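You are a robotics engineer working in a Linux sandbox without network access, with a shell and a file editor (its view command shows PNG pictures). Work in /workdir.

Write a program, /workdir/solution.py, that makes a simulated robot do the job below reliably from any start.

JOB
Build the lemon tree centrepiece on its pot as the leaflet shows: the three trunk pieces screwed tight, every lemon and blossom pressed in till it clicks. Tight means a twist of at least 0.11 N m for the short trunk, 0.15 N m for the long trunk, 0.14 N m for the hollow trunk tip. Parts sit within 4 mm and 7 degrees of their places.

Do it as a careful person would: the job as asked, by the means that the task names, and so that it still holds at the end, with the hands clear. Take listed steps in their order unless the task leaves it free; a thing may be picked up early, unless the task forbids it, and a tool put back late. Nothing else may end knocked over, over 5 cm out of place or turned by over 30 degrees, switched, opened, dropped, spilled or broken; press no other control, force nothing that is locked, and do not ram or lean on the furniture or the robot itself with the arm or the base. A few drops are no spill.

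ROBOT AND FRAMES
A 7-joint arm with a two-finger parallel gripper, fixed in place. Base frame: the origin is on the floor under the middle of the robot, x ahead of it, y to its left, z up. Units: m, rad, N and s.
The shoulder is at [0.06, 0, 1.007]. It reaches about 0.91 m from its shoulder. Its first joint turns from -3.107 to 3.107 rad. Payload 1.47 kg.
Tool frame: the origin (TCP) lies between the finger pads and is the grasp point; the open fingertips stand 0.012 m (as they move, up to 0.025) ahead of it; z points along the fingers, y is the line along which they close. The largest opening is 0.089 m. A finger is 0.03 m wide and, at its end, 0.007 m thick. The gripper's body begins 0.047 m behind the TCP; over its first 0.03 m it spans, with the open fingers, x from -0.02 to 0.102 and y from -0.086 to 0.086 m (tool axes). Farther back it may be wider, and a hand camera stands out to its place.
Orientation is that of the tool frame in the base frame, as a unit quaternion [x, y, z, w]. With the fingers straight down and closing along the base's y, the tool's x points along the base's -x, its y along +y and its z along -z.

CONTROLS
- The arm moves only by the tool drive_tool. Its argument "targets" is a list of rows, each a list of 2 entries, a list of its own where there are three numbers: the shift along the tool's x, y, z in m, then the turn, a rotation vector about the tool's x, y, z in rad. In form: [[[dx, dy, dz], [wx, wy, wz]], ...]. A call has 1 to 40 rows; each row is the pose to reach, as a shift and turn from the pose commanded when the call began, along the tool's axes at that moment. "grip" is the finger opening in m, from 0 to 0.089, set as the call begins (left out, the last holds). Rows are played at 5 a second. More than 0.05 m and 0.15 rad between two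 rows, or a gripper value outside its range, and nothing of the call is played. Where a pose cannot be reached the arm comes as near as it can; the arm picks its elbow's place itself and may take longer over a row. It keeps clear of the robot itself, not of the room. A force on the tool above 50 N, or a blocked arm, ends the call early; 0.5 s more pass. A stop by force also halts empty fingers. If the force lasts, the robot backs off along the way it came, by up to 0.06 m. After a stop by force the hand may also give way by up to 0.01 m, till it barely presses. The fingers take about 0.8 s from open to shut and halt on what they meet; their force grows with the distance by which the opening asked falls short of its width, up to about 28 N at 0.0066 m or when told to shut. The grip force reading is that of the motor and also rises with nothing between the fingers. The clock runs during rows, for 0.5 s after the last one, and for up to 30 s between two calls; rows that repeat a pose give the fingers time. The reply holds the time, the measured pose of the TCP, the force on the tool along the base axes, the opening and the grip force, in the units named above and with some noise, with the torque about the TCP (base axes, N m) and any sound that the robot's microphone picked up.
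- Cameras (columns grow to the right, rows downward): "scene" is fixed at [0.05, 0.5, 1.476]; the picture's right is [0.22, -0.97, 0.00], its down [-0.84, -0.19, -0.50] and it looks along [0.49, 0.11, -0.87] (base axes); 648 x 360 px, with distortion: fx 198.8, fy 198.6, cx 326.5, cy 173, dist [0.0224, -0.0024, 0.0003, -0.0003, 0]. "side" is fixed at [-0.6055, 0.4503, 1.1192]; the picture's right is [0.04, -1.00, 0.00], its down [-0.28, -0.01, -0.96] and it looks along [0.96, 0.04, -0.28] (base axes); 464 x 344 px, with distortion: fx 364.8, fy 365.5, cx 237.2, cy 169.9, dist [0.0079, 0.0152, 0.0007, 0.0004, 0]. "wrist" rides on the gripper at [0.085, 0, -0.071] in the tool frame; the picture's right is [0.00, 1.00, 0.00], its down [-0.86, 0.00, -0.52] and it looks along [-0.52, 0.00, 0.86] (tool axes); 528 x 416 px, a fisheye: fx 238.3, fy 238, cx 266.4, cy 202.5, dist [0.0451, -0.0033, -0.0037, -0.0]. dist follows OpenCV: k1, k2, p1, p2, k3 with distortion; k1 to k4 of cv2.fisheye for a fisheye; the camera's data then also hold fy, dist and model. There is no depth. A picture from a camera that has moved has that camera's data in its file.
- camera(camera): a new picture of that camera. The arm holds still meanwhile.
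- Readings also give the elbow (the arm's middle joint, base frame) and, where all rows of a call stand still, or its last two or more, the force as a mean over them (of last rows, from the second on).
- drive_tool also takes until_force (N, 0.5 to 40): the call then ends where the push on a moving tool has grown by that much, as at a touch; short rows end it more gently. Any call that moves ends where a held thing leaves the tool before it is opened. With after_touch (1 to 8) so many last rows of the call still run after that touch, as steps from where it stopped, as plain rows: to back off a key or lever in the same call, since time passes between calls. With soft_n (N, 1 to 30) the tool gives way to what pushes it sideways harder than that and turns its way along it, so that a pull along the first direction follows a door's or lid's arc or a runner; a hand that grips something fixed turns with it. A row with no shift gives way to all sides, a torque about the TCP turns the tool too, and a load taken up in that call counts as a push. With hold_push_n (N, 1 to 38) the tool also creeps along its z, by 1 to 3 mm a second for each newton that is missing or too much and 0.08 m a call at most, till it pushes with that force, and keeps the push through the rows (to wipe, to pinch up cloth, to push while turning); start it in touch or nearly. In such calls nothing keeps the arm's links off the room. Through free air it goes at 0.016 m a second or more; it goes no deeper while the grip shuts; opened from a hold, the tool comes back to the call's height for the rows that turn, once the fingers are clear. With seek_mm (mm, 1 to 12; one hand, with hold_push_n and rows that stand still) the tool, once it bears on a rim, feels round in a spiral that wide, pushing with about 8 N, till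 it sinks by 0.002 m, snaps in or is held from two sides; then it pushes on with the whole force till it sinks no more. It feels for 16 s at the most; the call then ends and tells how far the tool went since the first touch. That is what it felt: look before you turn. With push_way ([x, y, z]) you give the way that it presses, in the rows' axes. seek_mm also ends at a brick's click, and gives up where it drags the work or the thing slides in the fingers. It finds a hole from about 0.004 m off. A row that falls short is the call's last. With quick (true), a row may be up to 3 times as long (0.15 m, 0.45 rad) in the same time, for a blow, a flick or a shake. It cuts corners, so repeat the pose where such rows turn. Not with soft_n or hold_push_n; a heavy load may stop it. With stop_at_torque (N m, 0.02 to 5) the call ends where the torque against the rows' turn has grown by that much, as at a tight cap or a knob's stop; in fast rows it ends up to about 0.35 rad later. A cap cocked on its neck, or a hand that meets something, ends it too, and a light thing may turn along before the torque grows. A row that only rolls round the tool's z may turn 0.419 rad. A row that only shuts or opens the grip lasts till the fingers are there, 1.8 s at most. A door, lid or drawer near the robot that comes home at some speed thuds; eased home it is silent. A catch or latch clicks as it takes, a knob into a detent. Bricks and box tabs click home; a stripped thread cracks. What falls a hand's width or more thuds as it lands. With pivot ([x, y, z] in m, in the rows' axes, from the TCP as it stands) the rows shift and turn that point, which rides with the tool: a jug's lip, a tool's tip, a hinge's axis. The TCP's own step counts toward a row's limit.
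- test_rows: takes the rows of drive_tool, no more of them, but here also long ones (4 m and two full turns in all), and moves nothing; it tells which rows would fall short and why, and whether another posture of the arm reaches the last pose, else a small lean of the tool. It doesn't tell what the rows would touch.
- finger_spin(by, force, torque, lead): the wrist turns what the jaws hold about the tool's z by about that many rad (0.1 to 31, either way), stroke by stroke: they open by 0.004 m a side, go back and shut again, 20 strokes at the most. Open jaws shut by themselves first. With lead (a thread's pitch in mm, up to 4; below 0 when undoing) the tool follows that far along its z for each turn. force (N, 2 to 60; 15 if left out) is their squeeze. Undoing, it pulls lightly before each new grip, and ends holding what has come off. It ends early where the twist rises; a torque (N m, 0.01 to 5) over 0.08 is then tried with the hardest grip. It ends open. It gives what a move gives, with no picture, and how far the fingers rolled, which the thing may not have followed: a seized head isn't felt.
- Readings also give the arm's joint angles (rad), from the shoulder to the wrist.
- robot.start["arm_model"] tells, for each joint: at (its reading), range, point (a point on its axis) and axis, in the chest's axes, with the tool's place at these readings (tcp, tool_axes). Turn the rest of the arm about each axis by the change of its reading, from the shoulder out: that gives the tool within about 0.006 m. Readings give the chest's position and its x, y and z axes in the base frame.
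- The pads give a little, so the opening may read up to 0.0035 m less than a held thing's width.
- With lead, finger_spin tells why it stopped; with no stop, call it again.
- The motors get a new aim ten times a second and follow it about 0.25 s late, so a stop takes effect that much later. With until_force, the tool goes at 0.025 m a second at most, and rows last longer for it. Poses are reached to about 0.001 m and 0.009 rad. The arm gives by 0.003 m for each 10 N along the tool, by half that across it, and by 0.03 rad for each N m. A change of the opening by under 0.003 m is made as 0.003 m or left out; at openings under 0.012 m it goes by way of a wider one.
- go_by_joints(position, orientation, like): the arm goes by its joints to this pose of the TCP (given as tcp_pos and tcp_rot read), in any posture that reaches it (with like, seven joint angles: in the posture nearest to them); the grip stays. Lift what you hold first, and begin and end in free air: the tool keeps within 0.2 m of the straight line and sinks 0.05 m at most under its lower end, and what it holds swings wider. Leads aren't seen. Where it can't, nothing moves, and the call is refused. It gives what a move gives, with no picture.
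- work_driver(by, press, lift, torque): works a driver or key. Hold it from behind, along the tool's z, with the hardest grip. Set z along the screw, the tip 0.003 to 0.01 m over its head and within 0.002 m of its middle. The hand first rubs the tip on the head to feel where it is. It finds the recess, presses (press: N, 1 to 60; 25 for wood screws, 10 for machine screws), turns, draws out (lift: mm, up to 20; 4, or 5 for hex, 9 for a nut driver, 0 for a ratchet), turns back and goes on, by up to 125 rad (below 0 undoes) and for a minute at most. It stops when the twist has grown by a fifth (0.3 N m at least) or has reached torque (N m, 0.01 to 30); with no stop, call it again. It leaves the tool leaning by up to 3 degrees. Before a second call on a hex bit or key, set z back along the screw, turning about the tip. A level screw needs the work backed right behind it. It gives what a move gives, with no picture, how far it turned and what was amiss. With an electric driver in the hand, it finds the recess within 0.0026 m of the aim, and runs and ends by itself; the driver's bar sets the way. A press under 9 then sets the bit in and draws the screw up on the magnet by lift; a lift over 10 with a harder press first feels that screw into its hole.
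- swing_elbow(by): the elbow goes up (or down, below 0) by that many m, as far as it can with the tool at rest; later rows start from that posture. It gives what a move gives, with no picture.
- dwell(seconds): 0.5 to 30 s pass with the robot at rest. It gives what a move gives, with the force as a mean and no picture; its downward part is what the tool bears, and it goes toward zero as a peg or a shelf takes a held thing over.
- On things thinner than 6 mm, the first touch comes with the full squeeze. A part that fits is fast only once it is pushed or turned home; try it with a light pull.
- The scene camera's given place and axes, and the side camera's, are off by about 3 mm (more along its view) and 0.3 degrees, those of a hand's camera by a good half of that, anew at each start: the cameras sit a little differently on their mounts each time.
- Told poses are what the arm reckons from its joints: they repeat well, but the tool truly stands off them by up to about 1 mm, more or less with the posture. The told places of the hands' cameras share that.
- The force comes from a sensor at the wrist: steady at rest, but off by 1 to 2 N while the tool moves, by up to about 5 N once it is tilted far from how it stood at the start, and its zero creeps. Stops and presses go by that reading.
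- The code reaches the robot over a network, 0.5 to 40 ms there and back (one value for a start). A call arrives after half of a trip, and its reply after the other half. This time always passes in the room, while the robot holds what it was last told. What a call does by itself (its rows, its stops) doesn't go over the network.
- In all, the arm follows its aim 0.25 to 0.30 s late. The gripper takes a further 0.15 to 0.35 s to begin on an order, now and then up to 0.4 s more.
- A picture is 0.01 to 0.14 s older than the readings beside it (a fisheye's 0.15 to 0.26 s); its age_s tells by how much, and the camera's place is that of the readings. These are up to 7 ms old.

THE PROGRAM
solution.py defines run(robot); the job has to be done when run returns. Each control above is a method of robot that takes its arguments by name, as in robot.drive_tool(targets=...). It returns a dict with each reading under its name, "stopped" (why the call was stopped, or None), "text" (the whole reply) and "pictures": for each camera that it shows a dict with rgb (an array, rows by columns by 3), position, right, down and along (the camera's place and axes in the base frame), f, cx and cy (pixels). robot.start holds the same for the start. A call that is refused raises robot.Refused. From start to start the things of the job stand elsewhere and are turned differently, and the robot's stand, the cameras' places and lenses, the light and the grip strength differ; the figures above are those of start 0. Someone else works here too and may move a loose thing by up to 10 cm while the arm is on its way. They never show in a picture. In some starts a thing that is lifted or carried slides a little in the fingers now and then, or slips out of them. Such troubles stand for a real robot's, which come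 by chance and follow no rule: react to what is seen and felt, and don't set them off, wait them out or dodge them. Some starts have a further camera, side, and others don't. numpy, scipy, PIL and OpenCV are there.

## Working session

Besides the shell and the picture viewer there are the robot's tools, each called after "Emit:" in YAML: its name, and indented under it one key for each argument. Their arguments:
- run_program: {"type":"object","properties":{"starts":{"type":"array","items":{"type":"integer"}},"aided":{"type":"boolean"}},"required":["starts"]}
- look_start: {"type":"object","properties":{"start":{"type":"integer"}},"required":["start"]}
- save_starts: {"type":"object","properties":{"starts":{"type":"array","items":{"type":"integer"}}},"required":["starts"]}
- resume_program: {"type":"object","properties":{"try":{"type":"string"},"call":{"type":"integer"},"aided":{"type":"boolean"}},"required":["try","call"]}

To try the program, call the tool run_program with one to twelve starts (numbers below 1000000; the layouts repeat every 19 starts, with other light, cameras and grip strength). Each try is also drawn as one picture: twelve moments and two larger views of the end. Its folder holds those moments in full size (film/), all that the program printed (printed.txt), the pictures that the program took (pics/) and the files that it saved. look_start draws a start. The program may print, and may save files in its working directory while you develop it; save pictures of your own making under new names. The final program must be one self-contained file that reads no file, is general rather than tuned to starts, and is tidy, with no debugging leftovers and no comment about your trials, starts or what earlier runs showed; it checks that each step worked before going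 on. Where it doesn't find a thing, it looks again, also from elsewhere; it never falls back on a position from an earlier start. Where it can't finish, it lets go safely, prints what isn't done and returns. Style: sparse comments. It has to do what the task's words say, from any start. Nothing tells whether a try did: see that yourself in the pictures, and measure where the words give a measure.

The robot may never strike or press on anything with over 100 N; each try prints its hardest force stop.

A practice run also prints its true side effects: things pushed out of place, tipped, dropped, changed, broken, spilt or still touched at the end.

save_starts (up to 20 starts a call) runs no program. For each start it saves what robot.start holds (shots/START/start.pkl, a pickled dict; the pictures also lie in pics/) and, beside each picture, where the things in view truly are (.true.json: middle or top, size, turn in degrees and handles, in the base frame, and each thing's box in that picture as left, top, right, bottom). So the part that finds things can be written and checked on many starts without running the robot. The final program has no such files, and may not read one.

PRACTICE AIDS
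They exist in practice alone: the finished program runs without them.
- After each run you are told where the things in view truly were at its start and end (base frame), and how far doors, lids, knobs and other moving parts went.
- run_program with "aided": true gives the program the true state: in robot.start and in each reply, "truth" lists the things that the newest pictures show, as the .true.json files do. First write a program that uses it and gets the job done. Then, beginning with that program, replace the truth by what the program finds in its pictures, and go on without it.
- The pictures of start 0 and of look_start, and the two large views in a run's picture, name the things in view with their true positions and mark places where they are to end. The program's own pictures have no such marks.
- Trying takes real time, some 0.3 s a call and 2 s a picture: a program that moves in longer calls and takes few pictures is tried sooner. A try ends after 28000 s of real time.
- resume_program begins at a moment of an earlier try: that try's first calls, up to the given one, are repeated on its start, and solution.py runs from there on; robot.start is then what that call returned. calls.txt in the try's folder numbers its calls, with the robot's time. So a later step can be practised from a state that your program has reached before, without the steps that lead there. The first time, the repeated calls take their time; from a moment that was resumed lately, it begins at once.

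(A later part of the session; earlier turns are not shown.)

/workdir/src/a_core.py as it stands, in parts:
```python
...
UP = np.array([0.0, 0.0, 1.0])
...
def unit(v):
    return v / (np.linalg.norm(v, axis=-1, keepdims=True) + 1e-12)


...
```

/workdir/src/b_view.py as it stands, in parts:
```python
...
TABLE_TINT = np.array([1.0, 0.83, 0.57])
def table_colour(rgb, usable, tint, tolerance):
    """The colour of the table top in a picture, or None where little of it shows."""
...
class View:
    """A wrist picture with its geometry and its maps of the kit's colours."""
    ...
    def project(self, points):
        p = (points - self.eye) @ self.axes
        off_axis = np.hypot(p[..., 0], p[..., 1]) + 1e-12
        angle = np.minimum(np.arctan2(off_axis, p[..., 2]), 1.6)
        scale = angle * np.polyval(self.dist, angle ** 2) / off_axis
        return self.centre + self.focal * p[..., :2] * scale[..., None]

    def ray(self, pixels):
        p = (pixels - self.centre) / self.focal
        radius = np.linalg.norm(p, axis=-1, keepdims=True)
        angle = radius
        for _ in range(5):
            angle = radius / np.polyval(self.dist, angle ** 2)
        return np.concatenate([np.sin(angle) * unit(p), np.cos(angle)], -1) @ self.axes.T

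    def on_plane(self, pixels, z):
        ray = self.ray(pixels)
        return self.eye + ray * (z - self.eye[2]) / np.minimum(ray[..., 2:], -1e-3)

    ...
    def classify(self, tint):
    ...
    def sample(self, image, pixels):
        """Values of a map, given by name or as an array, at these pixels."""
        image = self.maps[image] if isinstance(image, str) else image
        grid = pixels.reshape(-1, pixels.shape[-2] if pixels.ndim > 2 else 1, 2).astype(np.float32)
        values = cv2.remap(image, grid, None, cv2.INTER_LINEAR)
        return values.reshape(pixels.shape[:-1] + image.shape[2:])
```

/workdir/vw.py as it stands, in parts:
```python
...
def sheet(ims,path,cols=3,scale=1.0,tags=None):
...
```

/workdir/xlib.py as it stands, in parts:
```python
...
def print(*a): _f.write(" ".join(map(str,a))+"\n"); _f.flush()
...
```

```bash
cd /workdir && cat src/b_view.py && cat x6.py && cat xlib.py && cat truth.py vw.py t1.py
```

```text
# ---------------------------------------------------------------- pictures

TABLE_TINT = np.array([1.0, 0.83, 0.57])


def table_colour(rgb, usable, tint, tolerance):
    """The colour of the table top in a picture, or None where little of it shows."""
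    pixels = rgb[::3, ::3][usable[::3, ::3]] + 1
    pixels = pixels[(pixels[:, 0] > 60) & (pixels[:, 0] < 250)]
    hue = np.log(pixels[:, 1:] / pixels[:, :1])
    for spread in tolerance:
        alike = pixels[(np.abs(hue - np.log(tint[1:])) < [spread, 2 * spread]).all(1)]
        if len(alike) < 400:
            return None
        tint = np.median(alike / alike[:, :1], 0)
    return tint * np.median(alike[:, 0])


class View:
    """A wrist picture with its geometry and its maps of the kit's colours."""

    def __init__(self, picture, tcp, tool, width, mount, tint):
        self.rgb = picture["rgb"].astype(np.float32)
        self.focal = np.array([picture["f"], picture["fy"]])
        self.centre = np.array([picture["cx"], picture["cy"]])
        self.dist = np.r_[np.asarray(picture["dist"])[::-1], 1.0]
        u, _, v = np.linalg.svd(np.array([picture["right"], picture["down"], picture["along"]]).T)
        self.told = np.asarray(picture["position"], float), u @ v
        self.tcp, self.tool = tcp, tool
        self.remount(mount)
        self.usable = self.free_of_gripper(width)
        self.classify(tint)

    def remount(self, mount):
        """Corrects the camera's told pose by a shift and a turn in its own axes."""
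        position, axes = self.told
        self.eye, self.axes = position + axes @ mount[:3], axes @ rot(mount[3:])
        return self

    def project(self, points):
        p = (points - self.eye) @ self.axes
        off_axis = np.hypot(p[..., 0], p[..., 1]) + 1e-12
        angle = np.minimum(np.arctan2(off_axis, p[..., 2]), 1.6)
        scale = angle * np.polyval(self.dist, angle ** 2) / off_axis
        return self.centre + self.focal * p[..., :2] * scale[..., None]

    def ray(self, pixels):
        p = (pixels - self.centre) / self.focal
        radius = np.linalg.norm(p, axis=-1, keepdims=True)
        angle = radius
        for _ in range(5):
            angle = radius / np.polyval(self.dist, angle ** 2)
        return np.concatenate([np.sin(angle) * unit(p), np.cos(angle)], -1) @ self.axes.T

    def on_plane(self, pixels, z):
        ray = self.ray(pixels)
        return self.eye + ray * (z - self.eye[2]) / np.minimum(ray[..., 2:], -1e-3)

    def free_of_gripper(self, width):
        rows, cols = np.indices(self.rgb.shape[:2])
        mask = (np.hypot(cols - self.centre[0], rows - self.centre[1]) < 1.14 * self.focal[0]).astype(np.uint8)
        for box in finger_boxes(width) + [PALM]:
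            pixels = self.project(self.tcp + box_surface(box, 0.02) @ self.tool.T)
            cv2.fillConvexPoly(mask, cv2.convexHull(pixels.round().astype(np.int32)), 0)
        return cv2.erode(mask, np.ones((3, 3), np.uint8)) > 0

    def classify(self, tint):
        rgb = cv2.GaussianBlur(self.rgb, (0, 0), 0.6)
        table = table_colour(rgb, self.usable, tint, [0.04])
        self.light = 170.0 if table is None else table[0]
        n = rgb / (tint * self.light).astype(np.float32) + 0.02
        bright = n[..., :2].mean(-1)
        green, blue = np.log(n[..., 1] / n[..., 0]), np.log(n[..., 2] / n[..., 1])
        # Where the red channel is at its limit, yellow and beige look greener than they are.
        green -= ramp(rgb[..., 0], 235, 253) * np.clip(green, 0, 0.2)
        self.maps = {
            "yellow": ramp(-blue, 0.35, 0.7) * ramp(-green, -0.24, -0.14) * ramp(bright, 0.22, 0.34),
            "green": ramp(green, 0.17, 0.29) * ramp(-blue, -0.42, -0.28) * ramp(-bright, -1.2, -0.95),
            "white": ramp(blue, 0.1, 0.22) * ramp(bright, 0.55, 0.8) * ramp(green, -0.02, 0.04),
            "brown": ramp(-green, 0.025, 0.085) * ramp(-bright, -0.85, -0.65) * ramp(blue, -0.5, -0.3),
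            "table": ramp(-abs(green), -0.08, -0.05) * ramp(-abs(blue), -0.22, -0.13) * ramp(bright, 0.4, 0.55)}
        self.maps["usable"] = self.usable.astype(np.float32)

    def sample(self, image, pixels):
        """Values of a map, given by name or as an array, at these pixels."""
        image = self.maps[image] if isinstance(image, str) else image
        grid = pixels.reshape(-1, pixels.shape[-2] if pixels.ndim > 2 else 1, 2).astype(np.float32)
        values = cv2.remap(image, grid, None, cv2.INTER_LINEAR)
        return values.reshape(pixels.shape[:-1] + image.shape[2:])
import pickle
def run(robot):
    st={'r':robot.start}; log=[]; views=[]
    def jump(p,R):
        q=posture(p,R)
        if q is None: return False
        try: st['r']=robot.go_by_joints(position=p.tolist(),orientation=Rotation.from_matrix(R).as_quat().tolist(),like=q.tolist())
        except robot.Refused as e: print('refused',e); return False
        return True
    def shot(tag):
        pic=robot.camera(camera='wrist')['pictures']['wrist']; r=st['r']
        log.append((tag,pic,r['tcp_pos'],r['tcp_rot'],r['width']))
        v=View(pic,np.array(r['tcp_pos']),Rotation.from_quat(r['tcp_rot']).as_matrix(),r['width'],np.zeros(6),st.get('tint',TABLE_TINT)); views.append(v); return v
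    def at(h,r,z): return np.r_[(SHOULDER+r*level(h))[:2],z]
    try:
        for h in (-.7,0,.7):
            if jump(at(h,.38,1.05),orientation(h+2.9)): shot('first')
        cs=[table_colour(v.rgb,v.usable,TABLE_TINT,[.07,.05,.03]) for v in views]; st['tint']=np.median([c/c[0] for c in cs if c is not None],0)
        g=np.stack(np.meshgrid(np.arange(-.3,1,.004),np.arange(-.95,.95,.004),[.809]),-1)[:,:,0]
        G=W=D=1e-6
        for v in views:
            v.classify(st['tint']); uv=v.project(g); u=v.sample('usable',uv); G=G+u*v.sample('green',uv); W=W+u*v.sample('white',uv); D=D+u
        r=np.hypot(*np.meshgrid(*[np.arange(-20,21)*.004]*2)); k=lambda m:m/m.sum()
        S=cv2.filter2D(G/(D+.2),-1,k(r<.055))*cv2.filter2D(W/(D+.2),-1,k(abs(r-.066)<.004)); pot=g[np.unravel_index(S.argmax(),S.shape)]; H=heading(pot)
        print(pot.round(3),S.max().round(2))
        for h in (1.1,.55,0,-.55,-1.1):
            if jump(at(H+h,.38,1.03),orientation(H+h+2.9)): shot('near')
        for h in (-.8,-.27,.27,.8):
            if jump(at(H+h,.58,1.06),orientation(H+h,.3)): shot('far')
        for rel,tilt,d,off in ((-2.9,-.4,.23,0),(-2.2,0,.25,.09),(-1.45,0,.16,0),(0,0,.16,0),(.5,.45,.22,0),(1.45,0,.16,0),(2.2,0,.25,-.09),(2.9,0,.16,0)):
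            R=orientation(H+rel,tilt); p=pot-R@(LENS+d*SIGHT+[0,off,0])
            if jump(p,R): shot('cal')
    finally: pickle.dump(log,open('log.pkl','wb'))
import numpy as np, pickle, time, cv2
from scipy.spatial.transform import Rotation as Rot
np.set_printoptions(precision=4,suppress=True,linewidth=200)
_f=open("log.txt","w")
def print(*a): _f.write(" ".join(map(str,a))+"\n"); _f.flush()
SH=np.array([0.06,0,1.007])
AX=np.array([[0,0,1],[0,1,0],[0,0,1],[0,1,0],[0,0,1],[0,1,0],[0,0,1.]])
PT=np.array([[.06,0,0],[.06,0,0],[.06,0,.293],[.1125,0,.293],[.035,0,.6355],[.035,0,.6355],[-.041,0,.7325]])+[0,0,1.007]
def rv(v): return cv2.Rodrigues(np.asarray(v,float))[0]
def vr(R): return Rot.from_matrix(R).as_rotvec()
def fk(q):
    R=np.eye(3);t=np.zeros(3);P=[];A=[]
    for a,p,x in zip(AX,PT,q):
        P.append(R@p+t);A.append(R@a);Ri=rv(a*x);t=R@(p-Ri@p)+t;R=R@Ri
    return R@[-.041,0,1.8895]+t,R@np.diag([-1,-1,1.]),np.array(P),np.array(A)
def wrap(a): return (a+np.pi)%(2*np.pi)-np.pi
def heading(p): return np.arctan2(p[1],p[0]-.06)
def ori(yaw,tilt=0.): return rv([0,0,yaw])@np.diag([1,-1,-1.])@rv([0,tilt,0])
def ik(p,R):
    h=heading(p); q=np.array([h,.4,0,1.6,0,1.14,wrap(h-np.arctan2(-R[0,1],R[1,1])+np.pi)*0+wrap(h-np.arctan2(R[0,1],-R[1,1]))])
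    for _ in range(60):
        p1,R1,P,A=fk(q); e=np.r_[p-p1,vr(R@R1.T)*.3]
        if np.linalg.norm(e)<1e-5: q[6]=wrap(q[6]); return q
        J=np.vstack([np.cross(A,p1-P).T,A.T*.3]); J[:,2]=0
        dq=J.T@np.linalg.solve(J@J.T+1e-5*np.eye(6),e); q=q+dq*min(1,.4/np.abs(dq).max()); q[3]=max(q[3],.45)
    return None
class Arm:
    def __init__(s,robot):
        s.robot=robot; s.r=robot.start; s.log=[]; s.cmd=s.pose()
    def pose(s): return np.array(s.r['tcp_pos']),Rot.from_quat(s.r['tcp_rot']).as_matrix()
    def show(s,tag):
        r=s.r; extra=[l for l in r['text'].split('\n') if l.split(':')[0] not in ('time_s','tcp_pos','tcp_rot','force','ft_torque','width','grasp_force','joint angles','elbow','chest position','chest axes',"joints allow a turn about the tool's z of")]
        print(tag,'t',r['time_s'],r['tcp_pos'],'F',r['force'],'T',r['ft_torque'],'w',r['width'],r['grasp_force'],(r['stopped'] or '')[:60],[e[:110] for e in extra if not e.startswith('stopped')] or '')
    def jump(s,p,R):
        q=ik(np.array(p),R)
        if q is None: print('no ik',p); return False
        try: s.r=s.robot.go_by_joints(position=[float(x) for x in p],orientation=Rot.from_matrix(R).as_quat().tolist(),like=q.tolist())
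        except s.robot.Refused as e: print('refused',e,q); return False
        s.cmd=(np.array(p),R); s.err('jump',p,R); return True
    def err(s,tag,p,R):
        p1,R1=s.pose(); s.show('%s e %s %s q %s'%(tag,np.round((p1-p)*1000,1),np.round(vr(R1@R.T)*1000),s.r['joint angles'][2::2]))
    def move(s,p,R=None,step=.045,hold=0,**k):
        p0,R0=s.cmd; p=np.array(p,float); R=R0 if R is None else R
        d=R0.T@(p-p0); w=vr(R0.T@R)
        n=int(max(1,np.ceil(np.linalg.norm(d)/step),np.ceil(np.linalg.norm(w)/.14)))
        rows=[[(d*(i+1)/n).tolist(),(w*(i+1)/n).tolist()] for i in range(n)]; rows+=rows[-1:]*hold
        s.r=s.robot.drive_tool(targets=rows,**k); s.cmd=(p,R)
        if s.r['stopped'] or 'hold_push_n' in k: s.cmd=s.pose()
        s.err('move',p,R); return s.r
    def grip(s,w):
        s.r=s.robot.drive_tool(targets=[[[0,0,0],[0,0,0]]],grip=w); s.show('grip %.3f'%w)
    def call(s,name,**k):
        s.r=getattr(s.robot,name)(**k); s.show(name)
        if name!='dwell': s.cmd=s.pose()
        return s.r
    def shot(s,tag,cam='wrist'):
        r=s.robot.camera(camera=cam); s.log.append((tag,r['pictures'][cam],s.r['tcp_pos'],s.r['tcp_rot'],s.r['width'],r.get('truth'))); return r
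    def view(s,pt,yaw,tilt,dist):
        R=ori(yaw,tilt); c=np.array(pt)-R@[-.516,0,.857]*dist
        return c-R@[.085,0,-.071],R
    def save(s): pickle.dump(s.log,open('log.pkl','wb'))
POT=np.array([.4269,.4419])
def tip(w): return .012+np.sqrt(.055**2-(.0355-(.089-w)/2)**2)-.042
def tr(r,name):
    return [(t['centre'],t['yaw'],t['tilt']) for t in r.get('truth',[]) if t['name']==name] if isinstance(r.get('truth'),list) else r.get('truth')
import json,glob,numpy as np
def truth(s):
    T=[]
    for f in sorted(glob.glob('/workdir/shots/%d/pics/*.true.json'%s)):
        for t in json.load(open(f))['things']:
            if not any(u['name']==t['name'] and np.linalg.norm(np.array(u.get('centre',[0,0,0]))-t.get('centre',[0,0,0]))<0.003 for u in T): T.append(t)
    return T
if __name__=='__main__':
    names=set()
    for s in range(19):
        T=truth(s)
        print(s,len(T),' '.join('%s(%.2f,%.2f r%.2f%s)'%(''.join(w[0] for w in t['name'].split()),t['centre'][0],t['centre'][1],np.hypot(t['centre'][0]-.06,t['centre'][1]),'' if t['foot_top_z'][0]==0.74 else ' z%.3f'%t['foot_top_z'][0]) for t in T))
        for t in T: names.add((t['name'],tuple(t['size']),t['tilt'],tuple(t.keys())))
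    for n in names: print(n)
import pickle,cv2,numpy as np,sys
def sheet(ims,path,cols=3,scale=1.0,tags=None):
    out=[]
    for i,im in enumerate(ims):
        im=cv2.resize(np.ascontiguousarray(im),None,fx=scale,fy=scale,interpolation=cv2.INTER_CUBIC)
        if tags: cv2.putText(im,str(tags[i]),(4,16),0,0.55,(0,0,255),2)
        out.append(im)
    h=max(o.shape[0] for o in out); w=max(o.shape[1] for o in out)
    out=[np.pad(o,((0,h-o.shape[0]),(0,w-o.shape[1]),(0,0))) for o in out]
    while len(out)%cols: out.append(out[0]*0)
    cv2.imwrite(path,np.vstack([np.hstack(out[i:i+cols]) for i in range(0,len(out),cols)]))
exec(open('src/a_core.py').read()+open('src/b_view.py').read())
import pickle
from vw import sheet
cal=np.load('cal0.npy')
def paint(v):
    o=np.zeros_like(v.rgb)
    for k,c in (('yellow',(0,255,255)),('green',(0,200,0)),('white',(255,255,255)),('brown',(0,0,255)),('table',(110,80,60))): o+=v.maps[k][...,None]*c
    o=np.clip(o,0,255); o[~v.usable]*=.3; return o.astype(np.uint8)
if __name__=='__main__':
    L=pickle.load(open('runs/006_start0/log.pkl','rb')); ims=[]
    for i in (7,9,18,32,34,15):
        l=L[i]; v=View(l[1],np.array(l[2]),Rotation.from_quat(l[3]).as_matrix(),l[4],cal,np.array([1,.85,.59]))
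        im=l[1]['rgb'][...,::-1].astype(float); im=(255*(im/255)**.6).astype(np.uint8).copy()
        cs,_=cv2.findContours(v.usable.astype(np.uint8),cv2.RETR_LIST,cv2.CHAIN_APPROX_NONE); cv2.drawContours(im,cs,-1,(0,0,255),1)
        ims.append((im,paint(v)))
    sheet([a for a,b in ims[:3]]+[b for a,b in ims[:3]]+[a for a,b in ims[3:]]+[b for a,b in ims[3:]],'v/a.png',3,1)
```

```bash
cd /workdir && ls runs && python3 -c "
import pickle,numpy as np
from vw import sheet
ims=[];tags=[]
for s in (27,20,21,22,23,32,33,36):
    L=pickle.load(open('runs/009_start%d/log.pkl'%s,'rb'))
    ims.append(L[1][1]['rgb'][...,::-1]);tags.append(s)
L=pickle.load(open('runs/009_start27/log.pkl','rb'))
ims.append(L[2][1]['rgb'][...,::-1]);tags.append(27)
sheet(ims,'v/a.png',3,1,tags)
print(L[0][1].keys())
"
```

```text
002_start0
003_start0
004_start0
005_start0
006_start0
007_start0
008_start0
009_start20
009_start21
009_start22
009_start23
009_start27
009_start32
009_start33
009_start36
dict_keys(['position', 'right', 'down', 'along', 'f', 'cx', 'cy', 'fy', 'dist', 'model', 'age_s', 'rgb'])
```

View /workdir/v/a.png

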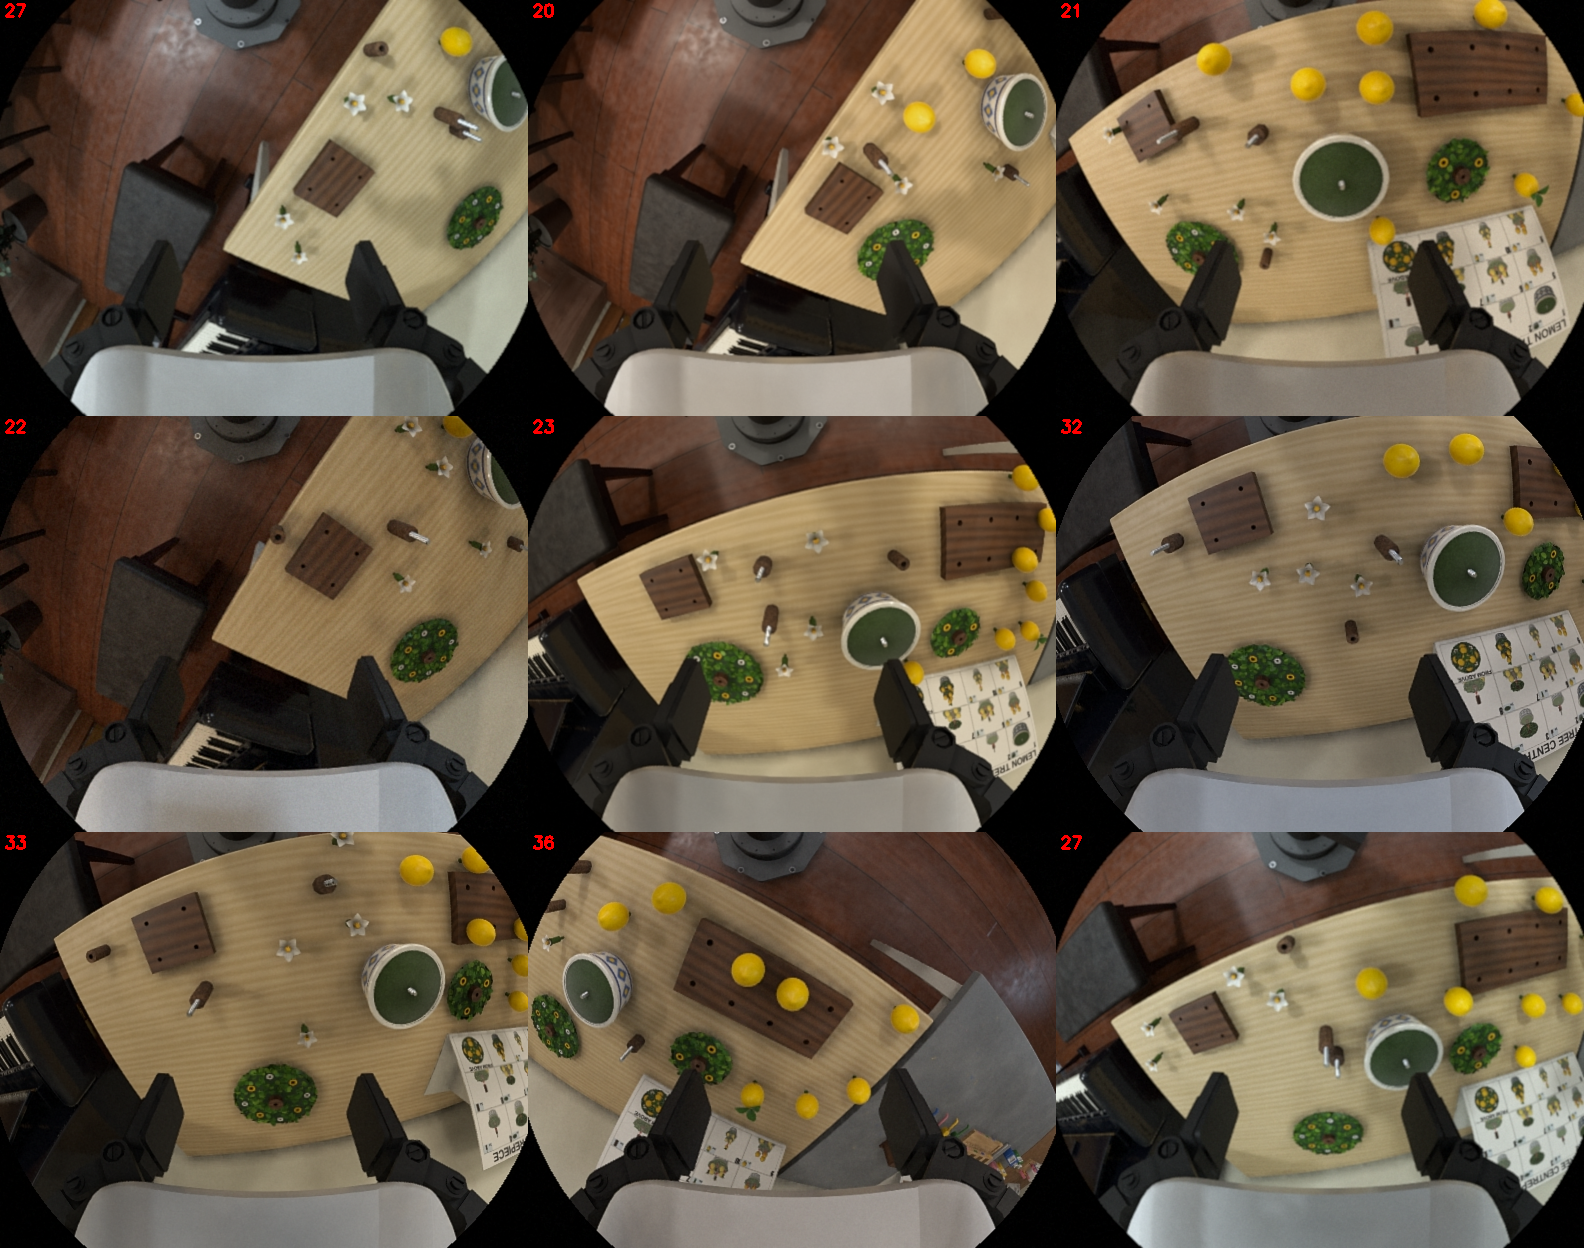

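```bash
cd /workdir && cat > /tmp/t.py <<'E'
exec(open('src/a_core.py').read()+open('src/b_view.py').read())
import pickle
np.set_printoptions(precision=3,suppress=True,linewidth=200)
def go(s,pic,tcp,q,w):
    v=View(pic,np.array(tcp),Rotation.from_quat(q).as_matrix(),w,np.zeros(6),TABLE_TINT)
    c=table_colour(v.rgb,v.usable,TABLE_TINT,[.2,.12,.08,.05,.03])
    b=v.rgb[385:410,220:310].reshape(-1,3).mean(0)
    print(s,None if c is None else (np.log(c/c[0]/TABLE_TINT)[1:],c[0].round()),np.log(b/b[0])[1:],b[0].round(), None if c is None else np.log(c/c[0])[1:]-np.log(b/b[0])[1:])
for s in range(19):
    r=pickle.load(open('shots/%d/start.pkl'%s,'rb')); go(s,r['pictures']['wrist'],r['tcp_pos'],r['tcp_rot'],r['width'])
for s in (27,20,21,22,23,32,33,36):
    L=pickle.load(open('runs/009_start%d/log.pkl'%s,'rb'))
    for l in L[:3]: go(s,*l[1:5])
E
python3 /tmp/t.py
```

```text
0 (array([0.037, 0.069]), np.float32(192.0)) [-0.007 -0.022] 201.0 [-0.143 -0.471]
1 (array([-0.035, -0.071]), np.float32(222.0)) [-0.082 -0.177] 212.0 [-0.139 -0.456]
2 (array([0.052, 0.138]), np.float32(137.0)) [0.009 0.039] 186.0 [-0.143 -0.463]
3 (array([-0.002, -0.021]), np.float32(166.0)) [-0.048 -0.114] 165.0 [-0.14  -0.469]
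4 (array([0.005, 0.03 ]), np.float32(183.0)) [-0.038 -0.066] 235.0 [-0.143 -0.466]
5 (array([0.048, 0.033]), np.float32(157.0)) [-0.009 -0.082] 193.0 [-0.13  -0.447]
6 (array([-0.001,  0.001]), np.float32(157.0)) [-0.055 -0.117] 154.0 [-0.132 -0.444]
7 (array([0.022, 0.036]), np.float32(182.0)) [0.034 0.064] 182.0 [-0.198 -0.59 ]
8 (array([-0.031, -0.043]), np.float32(138.0)) [-0.038 -0.06 ] 196.0 [-0.18  -0.545]
9 (array([-0.002, -0.012]), np.float32(127.0)) [0.025 0.026] 187.0 [-0.213 -0.601]
10 (array([-0.035, -0.037]), np.float32(178.0)) [-0.066 -0.108] 199.0 [-0.155 -0.491]
11 (array([0.008, 0.037]), np.float32(167.0)) [-0.033 -0.05 ] 214.0 [-0.145 -0.475]
12 (array([0.01 , 0.029]), np.float32(208.0)) [-0.049 -0.108] 241.0 [-0.127 -0.425]
13 (array([0.007, 0.008]), np.float32(138.0)) [-0.039 -0.093] 149.0 [-0.14  -0.461]
14 (array([-0.006, -0.024]), np.float32(129.0)) [-0.031 -0.079] 176.0 [-0.162 -0.508]
15 (array([0.007, 0.021]), np.float32(228.0)) [-0.021 -0.048] 191.0 [-0.158 -0.493]
16 (array([0.006, 0.071]), np.float32(125.0)) [-0.033 -0.025] 137.0 [-0.147 -0.466]
17 (array([-0.012, -0.003]), np.float32(213.0)) [-0.102 -0.22 ] 210.0 [-0.096 -0.345]
18 (array([-0.012, -0.017]), np.float32(165.0)) [-0.073 -0.154] 164.0 [-0.125 -0.426]
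27 (array([-0.028,  0.27 ]), np.float32(124.0)) [0.039 0.016] 138.0 [-0.253 -0.309]
27 (array([0.112, 0.226]), np.float32(175.0)) [0.046 0.051] 157.0 [-0.12  -0.387]
27 (array([0.11 , 0.217]), np.float32(167.0)) [0.044 0.045] 119.0 [-0.121 -0.391]
20 (array([0.022, 0.059]), np.float32(203.0)) [-0.05  -0.138] 162.0 [-0.114 -0.364]
20 (array([0.014, 0.031]), np.float32(188.0)) [-0.05  -0.122] 180.0 [-0.123 -0.409]
20 (array([0.013, 0.03 ]), np.float32(190.0)) [-0.047 -0.108] 168.0 [-0.126 -0.424]
21 (array([0.007, 0.016]), np.float32(185.0)) [-0.056 -0.136] 173.0 [-0.124 -0.41 ]
21 (array([0.004, 0.005]), np.float32(167.0)) [-0.07  -0.163] 131.0 [-0.112 -0.393]
21 (array([0.003, 0.001]), np.float32(160.0)) [-0.063 -0.152] 181.0 [-0.12 -0.41]
22 (array([-0.012, -0.019]), np.float32(133.0)) [0.047 0.09 ] 150.0 [-0.245 -0.671]
22 (array([-0.005, -0.006]), np.float32(141.0)) [-0.021 -0.051] 147.0 [-0.17  -0.518]
22 (array([-0.002,  0.001]), np.float32(131.0)) [0.042 0.083] 138.0 [-0.23  -0.644]
23 (array([ 0.014, -0.002]), np.float32(156.0)) [-0.036 -0.104] 179.0 [-0.136 -0.46 ]
23 (array([0.014, 0.003]), np.float32(162.0)) [-0.031 -0.103] 147.0 [-0.141 -0.456]
23 (array([ 0.014, -0.002]), np.float32(156.0)) [-0.048 -0.143] 182.0 [-0.123 -0.421]
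32 (array([0.039, 0.135]), np.float32(160.0)) [0.024 0.075] 198.0 [-0.171 -0.503]
32 (array([0.034, 0.125]), np.float32(131.0)) [0.042 0.109] 134.0 [-0.194 -0.546]
32 (array([0.033, 0.124]), np.float32(136.0)) [-0.02  -0.014] 171.0 [-0.133 -0.424]
33 (array([0.008, 0.008]), np.float32(147.0)) [-0.012 -0.033] 165.0 [-0.166 -0.521]
33 (array([0.006, 0.004]), np.float32(138.0)) [-0.003 -0.02 ] 120.0 [-0.178 -0.538]
33 (array([ 0.002, -0.004]), np.float32(127.0)) [-0.036 -0.095] 165.0 [-0.148 -0.472]
36 (array([0.026, 0.093]), np.float32(149.0)) [-0.018 -0.019] 132.0 [-0.143 -0.449]
36 (array([0.017, 0.076]), np.float32(135.0)) [-0.049 -0.092] 152.0 [-0.12  -0.395]
36 (array([0.013, 0.065]), np.float32(129.0)) [-0.03  -0.053] 155.0 [-0.143 -0.444]
```

```bash
cd /workdir && df -h . | tail -1 && du -sh runs && ls runs/009_start20 runs/009_start20/pics | head -30 && python3 - <<'E'
import pickle,numpy as np
from vw import sheet
L=pickle.load(open('runs/009_start21/log.pkl','rb'))
sheet([l[1]['rgb'][...,::-1] for l in L[3:12]],'v/a.png',3,1,[l[0] for l in L[3:12]])
L=pickle.load(open('runs/008_start0/log.pkl','rb')); print([l[0] for l in L])
L=pickle.load(open('runs/006_start0/log.pkl','rb')); print([(i,l[0]) for i,l in enumerate(L)])
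L=pickle.load(open('runs/003_start0/log.pkl','rb')); print([(i,l[0]) for i,l in enumerate(L)])
L=pickle.load(open('runs/004_start0/log.pkl','rb')); print([(i,l[0]) for i,l in enumerate(L)])
r=pickle.load(open('shots/0/start.pkl','rb')); print(r.keys())
E
grep -h -i heard runs/00[678]*/log.txt | head -3
```

```text
/dev/vda        252G  1.7G   80G   3% /
300M	runs
runs/009_start20:
calls.txt
film
film.png
log.pkl
pics
printed.txt
solution.py

runs/009_start20/pics:
000_scene.json
000_scene.png
000_side.json
000_side.png
000_wrist.json
000_wrist.png
002_wrist.json
002_wrist.png
005_wrist.json
005_wrist.png
007_wrist.json
007_wrist.png
009_wrist.json
009_wrist.png
012_wrist.json
012_wrist.png
014_wrist.json
014_wrist.png
016_wrist.json
016_wrist.png
['above', 'held', 'lift', 'over', 's', 's', 's', 's', 'held', 'lift', 'over', 's', 's', 's', 's']
[(0, 'pre large leaf wreath'), (1, 'at'), (2, 'held'), (3, 'lift'), (4, 'over'), (5, 'touch'), (6, 'rel'), (7, 'pre long trunk'), (8, 'at'), (9, 'held'), (10, 'lift'), (11, 'over'), (12, 'touch'), (13, 'spin'), (14, 'spin'), (15, 'above'), (16, 'pre lemon pick'), (17, 'at'), (18, 'held'), (19, 'lift'), (20, 'over'), (21, 'touch'), (22, 'pressed'), (23, 'above'), (24, 'pre lemon pick'), (25, 'at'), (26, 'held'), (27, 'lift'), (28, 'over'), (29, 'touch'), (30, 'pressed'), (31, 'above'), (32, 'pre blossom pick'), (33, 'at'), (34, 'held'), (35, 'lift'), (36, 'side')]
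[(0, 'pot'), (1, 'pot'), (2, 'pot'), (3, 'pot'), (4, 'pot'), (5, 'pot'), (6, 'pot'), (7, 'pot'), (8, 'sw'), (9, 'sw'), (10, 'sw'), (11, 'lw'), (12, 'lw'), (13, 'lw'), (14, 'lw'), (15, 'lw'), (16, 'bl'), (17, 'bl'), (18, 'bl'), (19, 'st'), (20, 'st'), (21, 'lemon'), (22, 'lemon'), (23, 'top'), (24, 'side')]
[(0, 'pre'), (1, 'at'), (2, 'held'), (3, 'lifted'), (4, 'over'), (5, 'touch'), (6, 'seek'), (7, 'spin'), (8, 'spin'), (9, 'spin'), (10, 'spin'), (11, 'spin')]
dict_keys(['stopped', 'text', 'time_s', 'tcp_pos', 'tcp_rot', 'force', 'ft_torque', 'width', 'grasp_force', 'joint angles', 'elbow', 'chest position', 'chest axes', 'pictures', 'arm_model'])
drive_tool t 361.2 [0.388, 0.4904, 0.8889] F [-4.7, 1.8, 20.7] T [-0.07, 0.07, -0.04] w 0.0472 28.2  ['mean force: [-4.49, 2.5, 19.29]', 'heard: snap']
['heard: snap']
```

View /workdir/v/a.png

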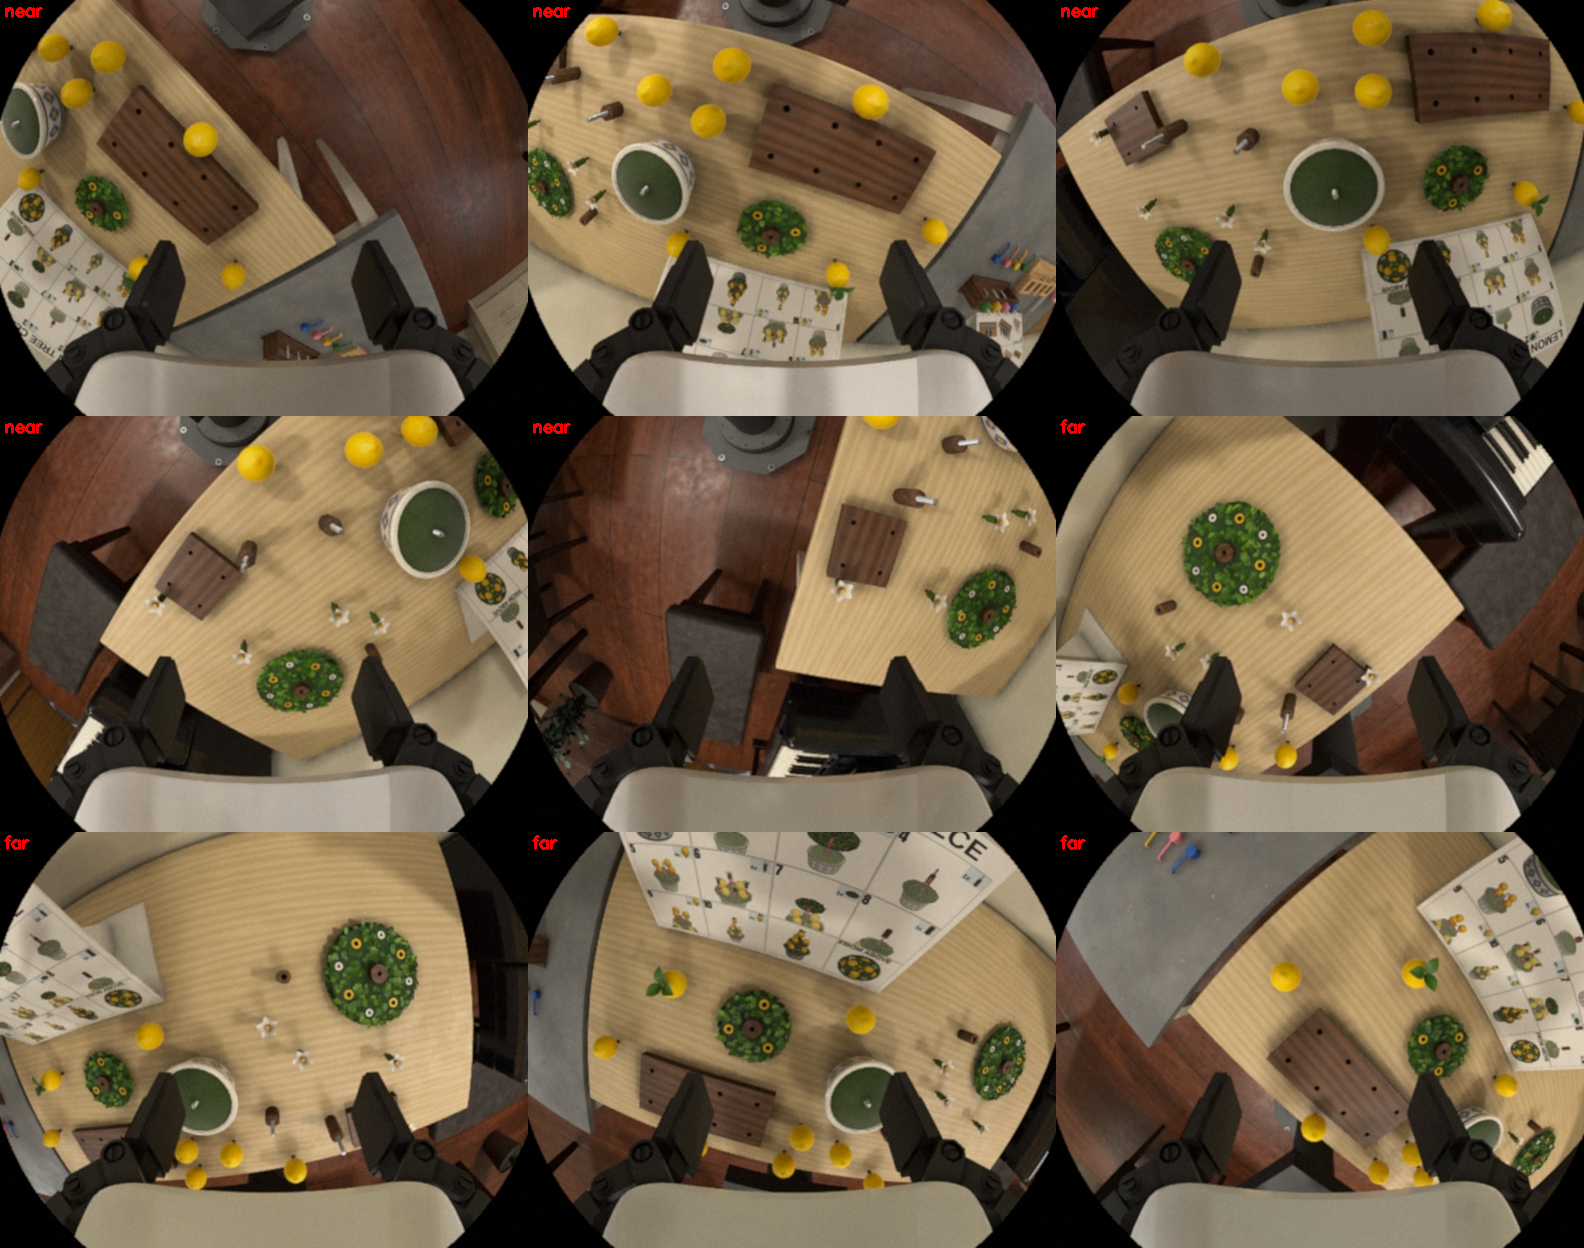

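```bash
cd /workdir && python3 - <<'E'
import re
s=open('src/b_view.py').read()
a=s.index('def table_colour'); b=s.index('class View')
s=s[:a]+'''def table_colour(views, tint, tolerances):
    """The colour of the table top in these pictures, or None where little of it shows."""
    pixels = np.concatenate([v.rgb[::3, ::3][v.usable[::3, ::3]] for v in views]) + 1
    pixels = pixels[(pixels[:, 0] > 80) & (pixels[:, 0] < 250)]
    hue = np.log(pixels[:, 1:] / pixels[:, :1])
    for spread in tolerances:
        alike = pixels[(np.abs(hue - np.log(tint[1:])) < [spread, 2 * spread]).all(1)]
        if len(alike) < 400:
            return None
        tint = np.median(alike / alike[:, :1], 0)
    return tint * np.median(alike[:, 0])


'''+s[b:]
s=s.replace("table = table_colour(rgb, self.usable, tint, [0.04])","table = table_colour([self], tint, [0.04])")
open('src/b_view.py','w').write(s)
E
cat > dv.py <<'E'
import glob,pickle
exec(''.join(open(f).read() for f in sorted(glob.glob('/workdir/src/[a-z]_*.py'))))
np.set_printoptions(precision=4,suppress=True,linewidth=200)
from vw import sheet
from truth import truth
def load(path,mount=np.zeros(6),tint=None):
    L=pickle.load(open(path,'rb'))
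    V=[View(l[1],np.array(l[2]),Rotation.from_quat(l[3]).as_matrix(),l[4],mount,TABLE_TINT) for l in L]
    if tint is None:
        c=table_colour(V[:3],TABLE_TINT,[.16,.12,.08,.05,.03]); tint=c/c[0]
    for v,l in zip(V,L): v.classify(tint); v.tag=l[0]; v.truth=l[5] if len(l)>5 else None
    return V,tint
def paint(v):
    o=np.zeros_like(v.rgb)
    for k,c in (('yellow',(0,255,255)),('green',(0,200,0)),('white',(255,255,255)),('brown',(0,0,255)),('table',(110,80,60))): o+=v.maps[k][...,None]*c
    o=np.clip(o,0,255); o[~v.usable]*=.3; return o.astype(np.uint8)
def bgr(v,g=.7): return (255*(v.rgb[...,::-1]/255)**g).astype(np.uint8).copy()
def tri(vs,px):
    A=np.zeros((3,3));b=np.zeros(3)
    for v,p in zip(vs,px):
        d=v.ray(np.array(p,float)); M=np.eye(3)-np.outer(d,d); A+=M; b+=M@v.eye
    X=np.linalg.solve(A,b); return X,[(v.project(X)-p).round(1) for v,p in zip(vs,px)]
E
python3 - <<'E'
from dv import *
V,t=load('runs/009_start21/log.pkl')
print(V[10].on_plane(np.array([[352,160.],[130,93]]),.74),V[9].on_plane(np.array([[163,168.],[146,71]]),.74),V[5].on_plane(np.array([[479,208.],[307,250]]),.74))
ims=[]
for s,i in ((27,1),(27,2),(21,10),(22,4),(32,9),(20,5)):
    V,t=load('runs/009_start%d/log.pkl'%s); print(s,t); ims.append((bgr(V[i],1),paint(V[i])))
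sheet([a for a,b in ims[:3]]+[b for a,b in ims[:3]]+[a for a,b in ims[3:]]+[b for a,b in ims[3:]],'v/a.png',3,1)
E
```

```text
[[0.6932 0.03   0.74  ]
 [0.7039 0.4596 0.74  ]] [[0.6915 0.036  0.74  ]
 [0.8783 0.0219 0.74  ]] [[0.6949 0.4694 0.74  ]
 [0.6994 0.0363 0.74  ]]
27 [1.     0.9278 0.7135]
27 [1.     0.9278 0.7135]
21 [1.     0.8343 0.5741]
22 [1.     0.8264 0.5676]
32 [1.     0.8595 0.6475]
20 [1.     0.8421 0.5899]
```

View /workdir/v/a.png

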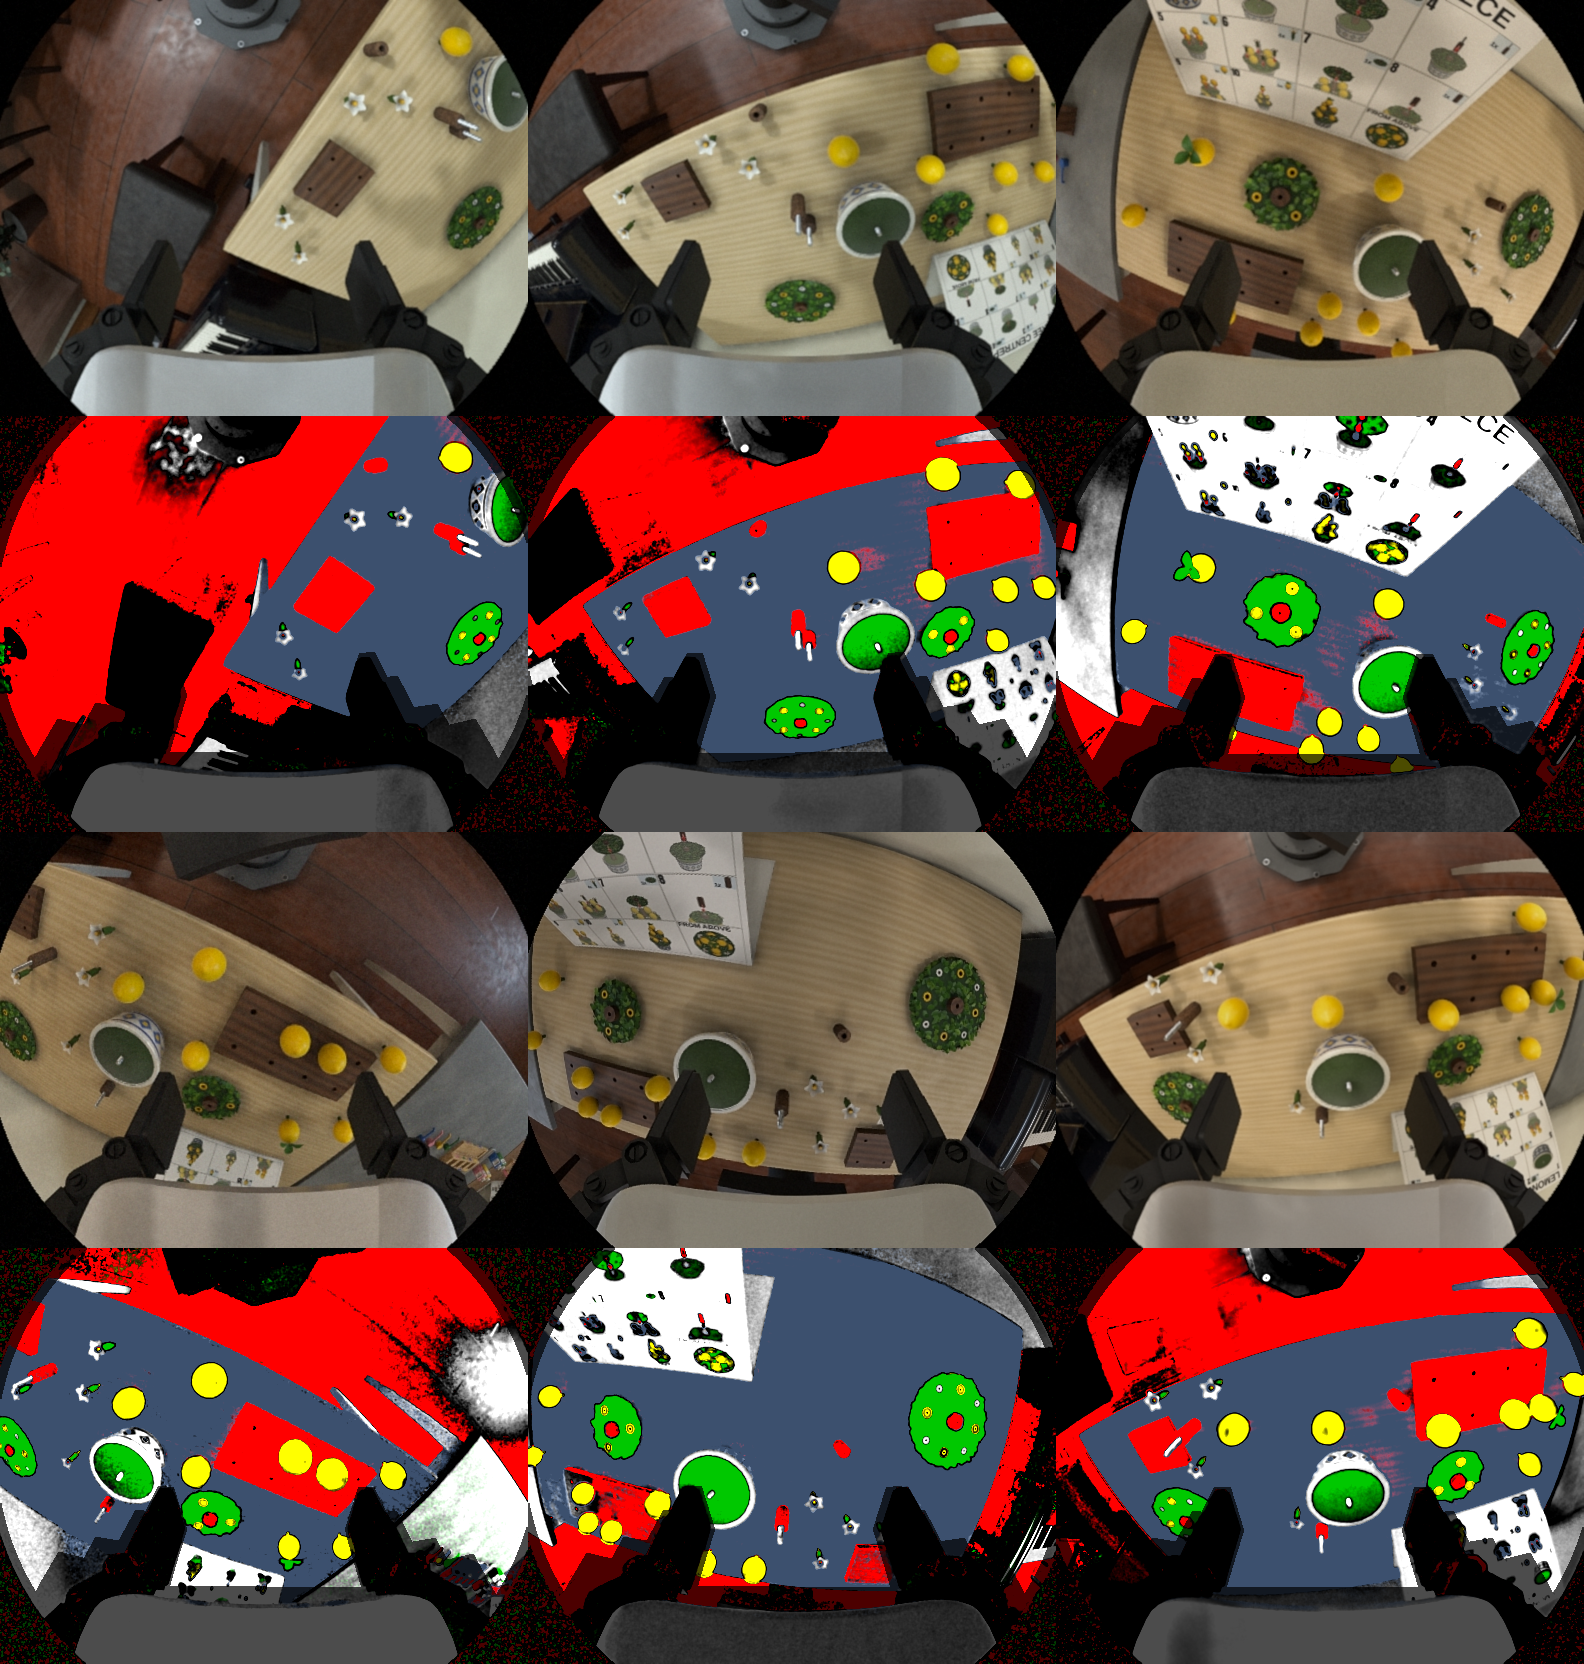

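```bash
cd /workdir && python3 - <<'E'
from dv import *
V,t=load('runs/009_start21/log.pkl')
a=np.array([.6925,.033,.74]); b=np.array([.700,.464,.74]); u=unit(b-a); n=np.cross(u,UP)
S,T=np.meshgrid(np.arange(.47,-.04,-.001),np.arange(.36,-.02,-.001))
def warp(v,l):
    P=a+S[...,None]*u+T[...,None]*(np.cos(l)*UP+np.sin(l)*n); uv=v.project(P); return v.sample(v.rgb,uv),v.sample('usable',uv)
best=[]
for l in np.arange(.1,.7,.02):
    (A,ua),(B,ub)=warp(V[10],l),warp(V[11],l); m=(ua*ub>.9)&(S>.02)&(S<.4)&(T>.01)&(T<.25)
    best.append((np.corrcoef(A[m][:,2],B[m][:,2])[0,1],l))
print(sorted(best)[-3:]); l=max(best)[1]
sheet([warp(V[i],l)[0][...,::-1].astype(np.uint8) for i in (4,5,9,10,11,1)],'v/a.png',3,1)
E
```

```text
[(np.float64(0.8503340652691961), np.float64(0.5200000000000001)), (np.float64(0.8574337821770809), np.float64(0.4800000000000001)), (np.float64(0.890168425525985), np.float64(0.5000000000000001))]
```

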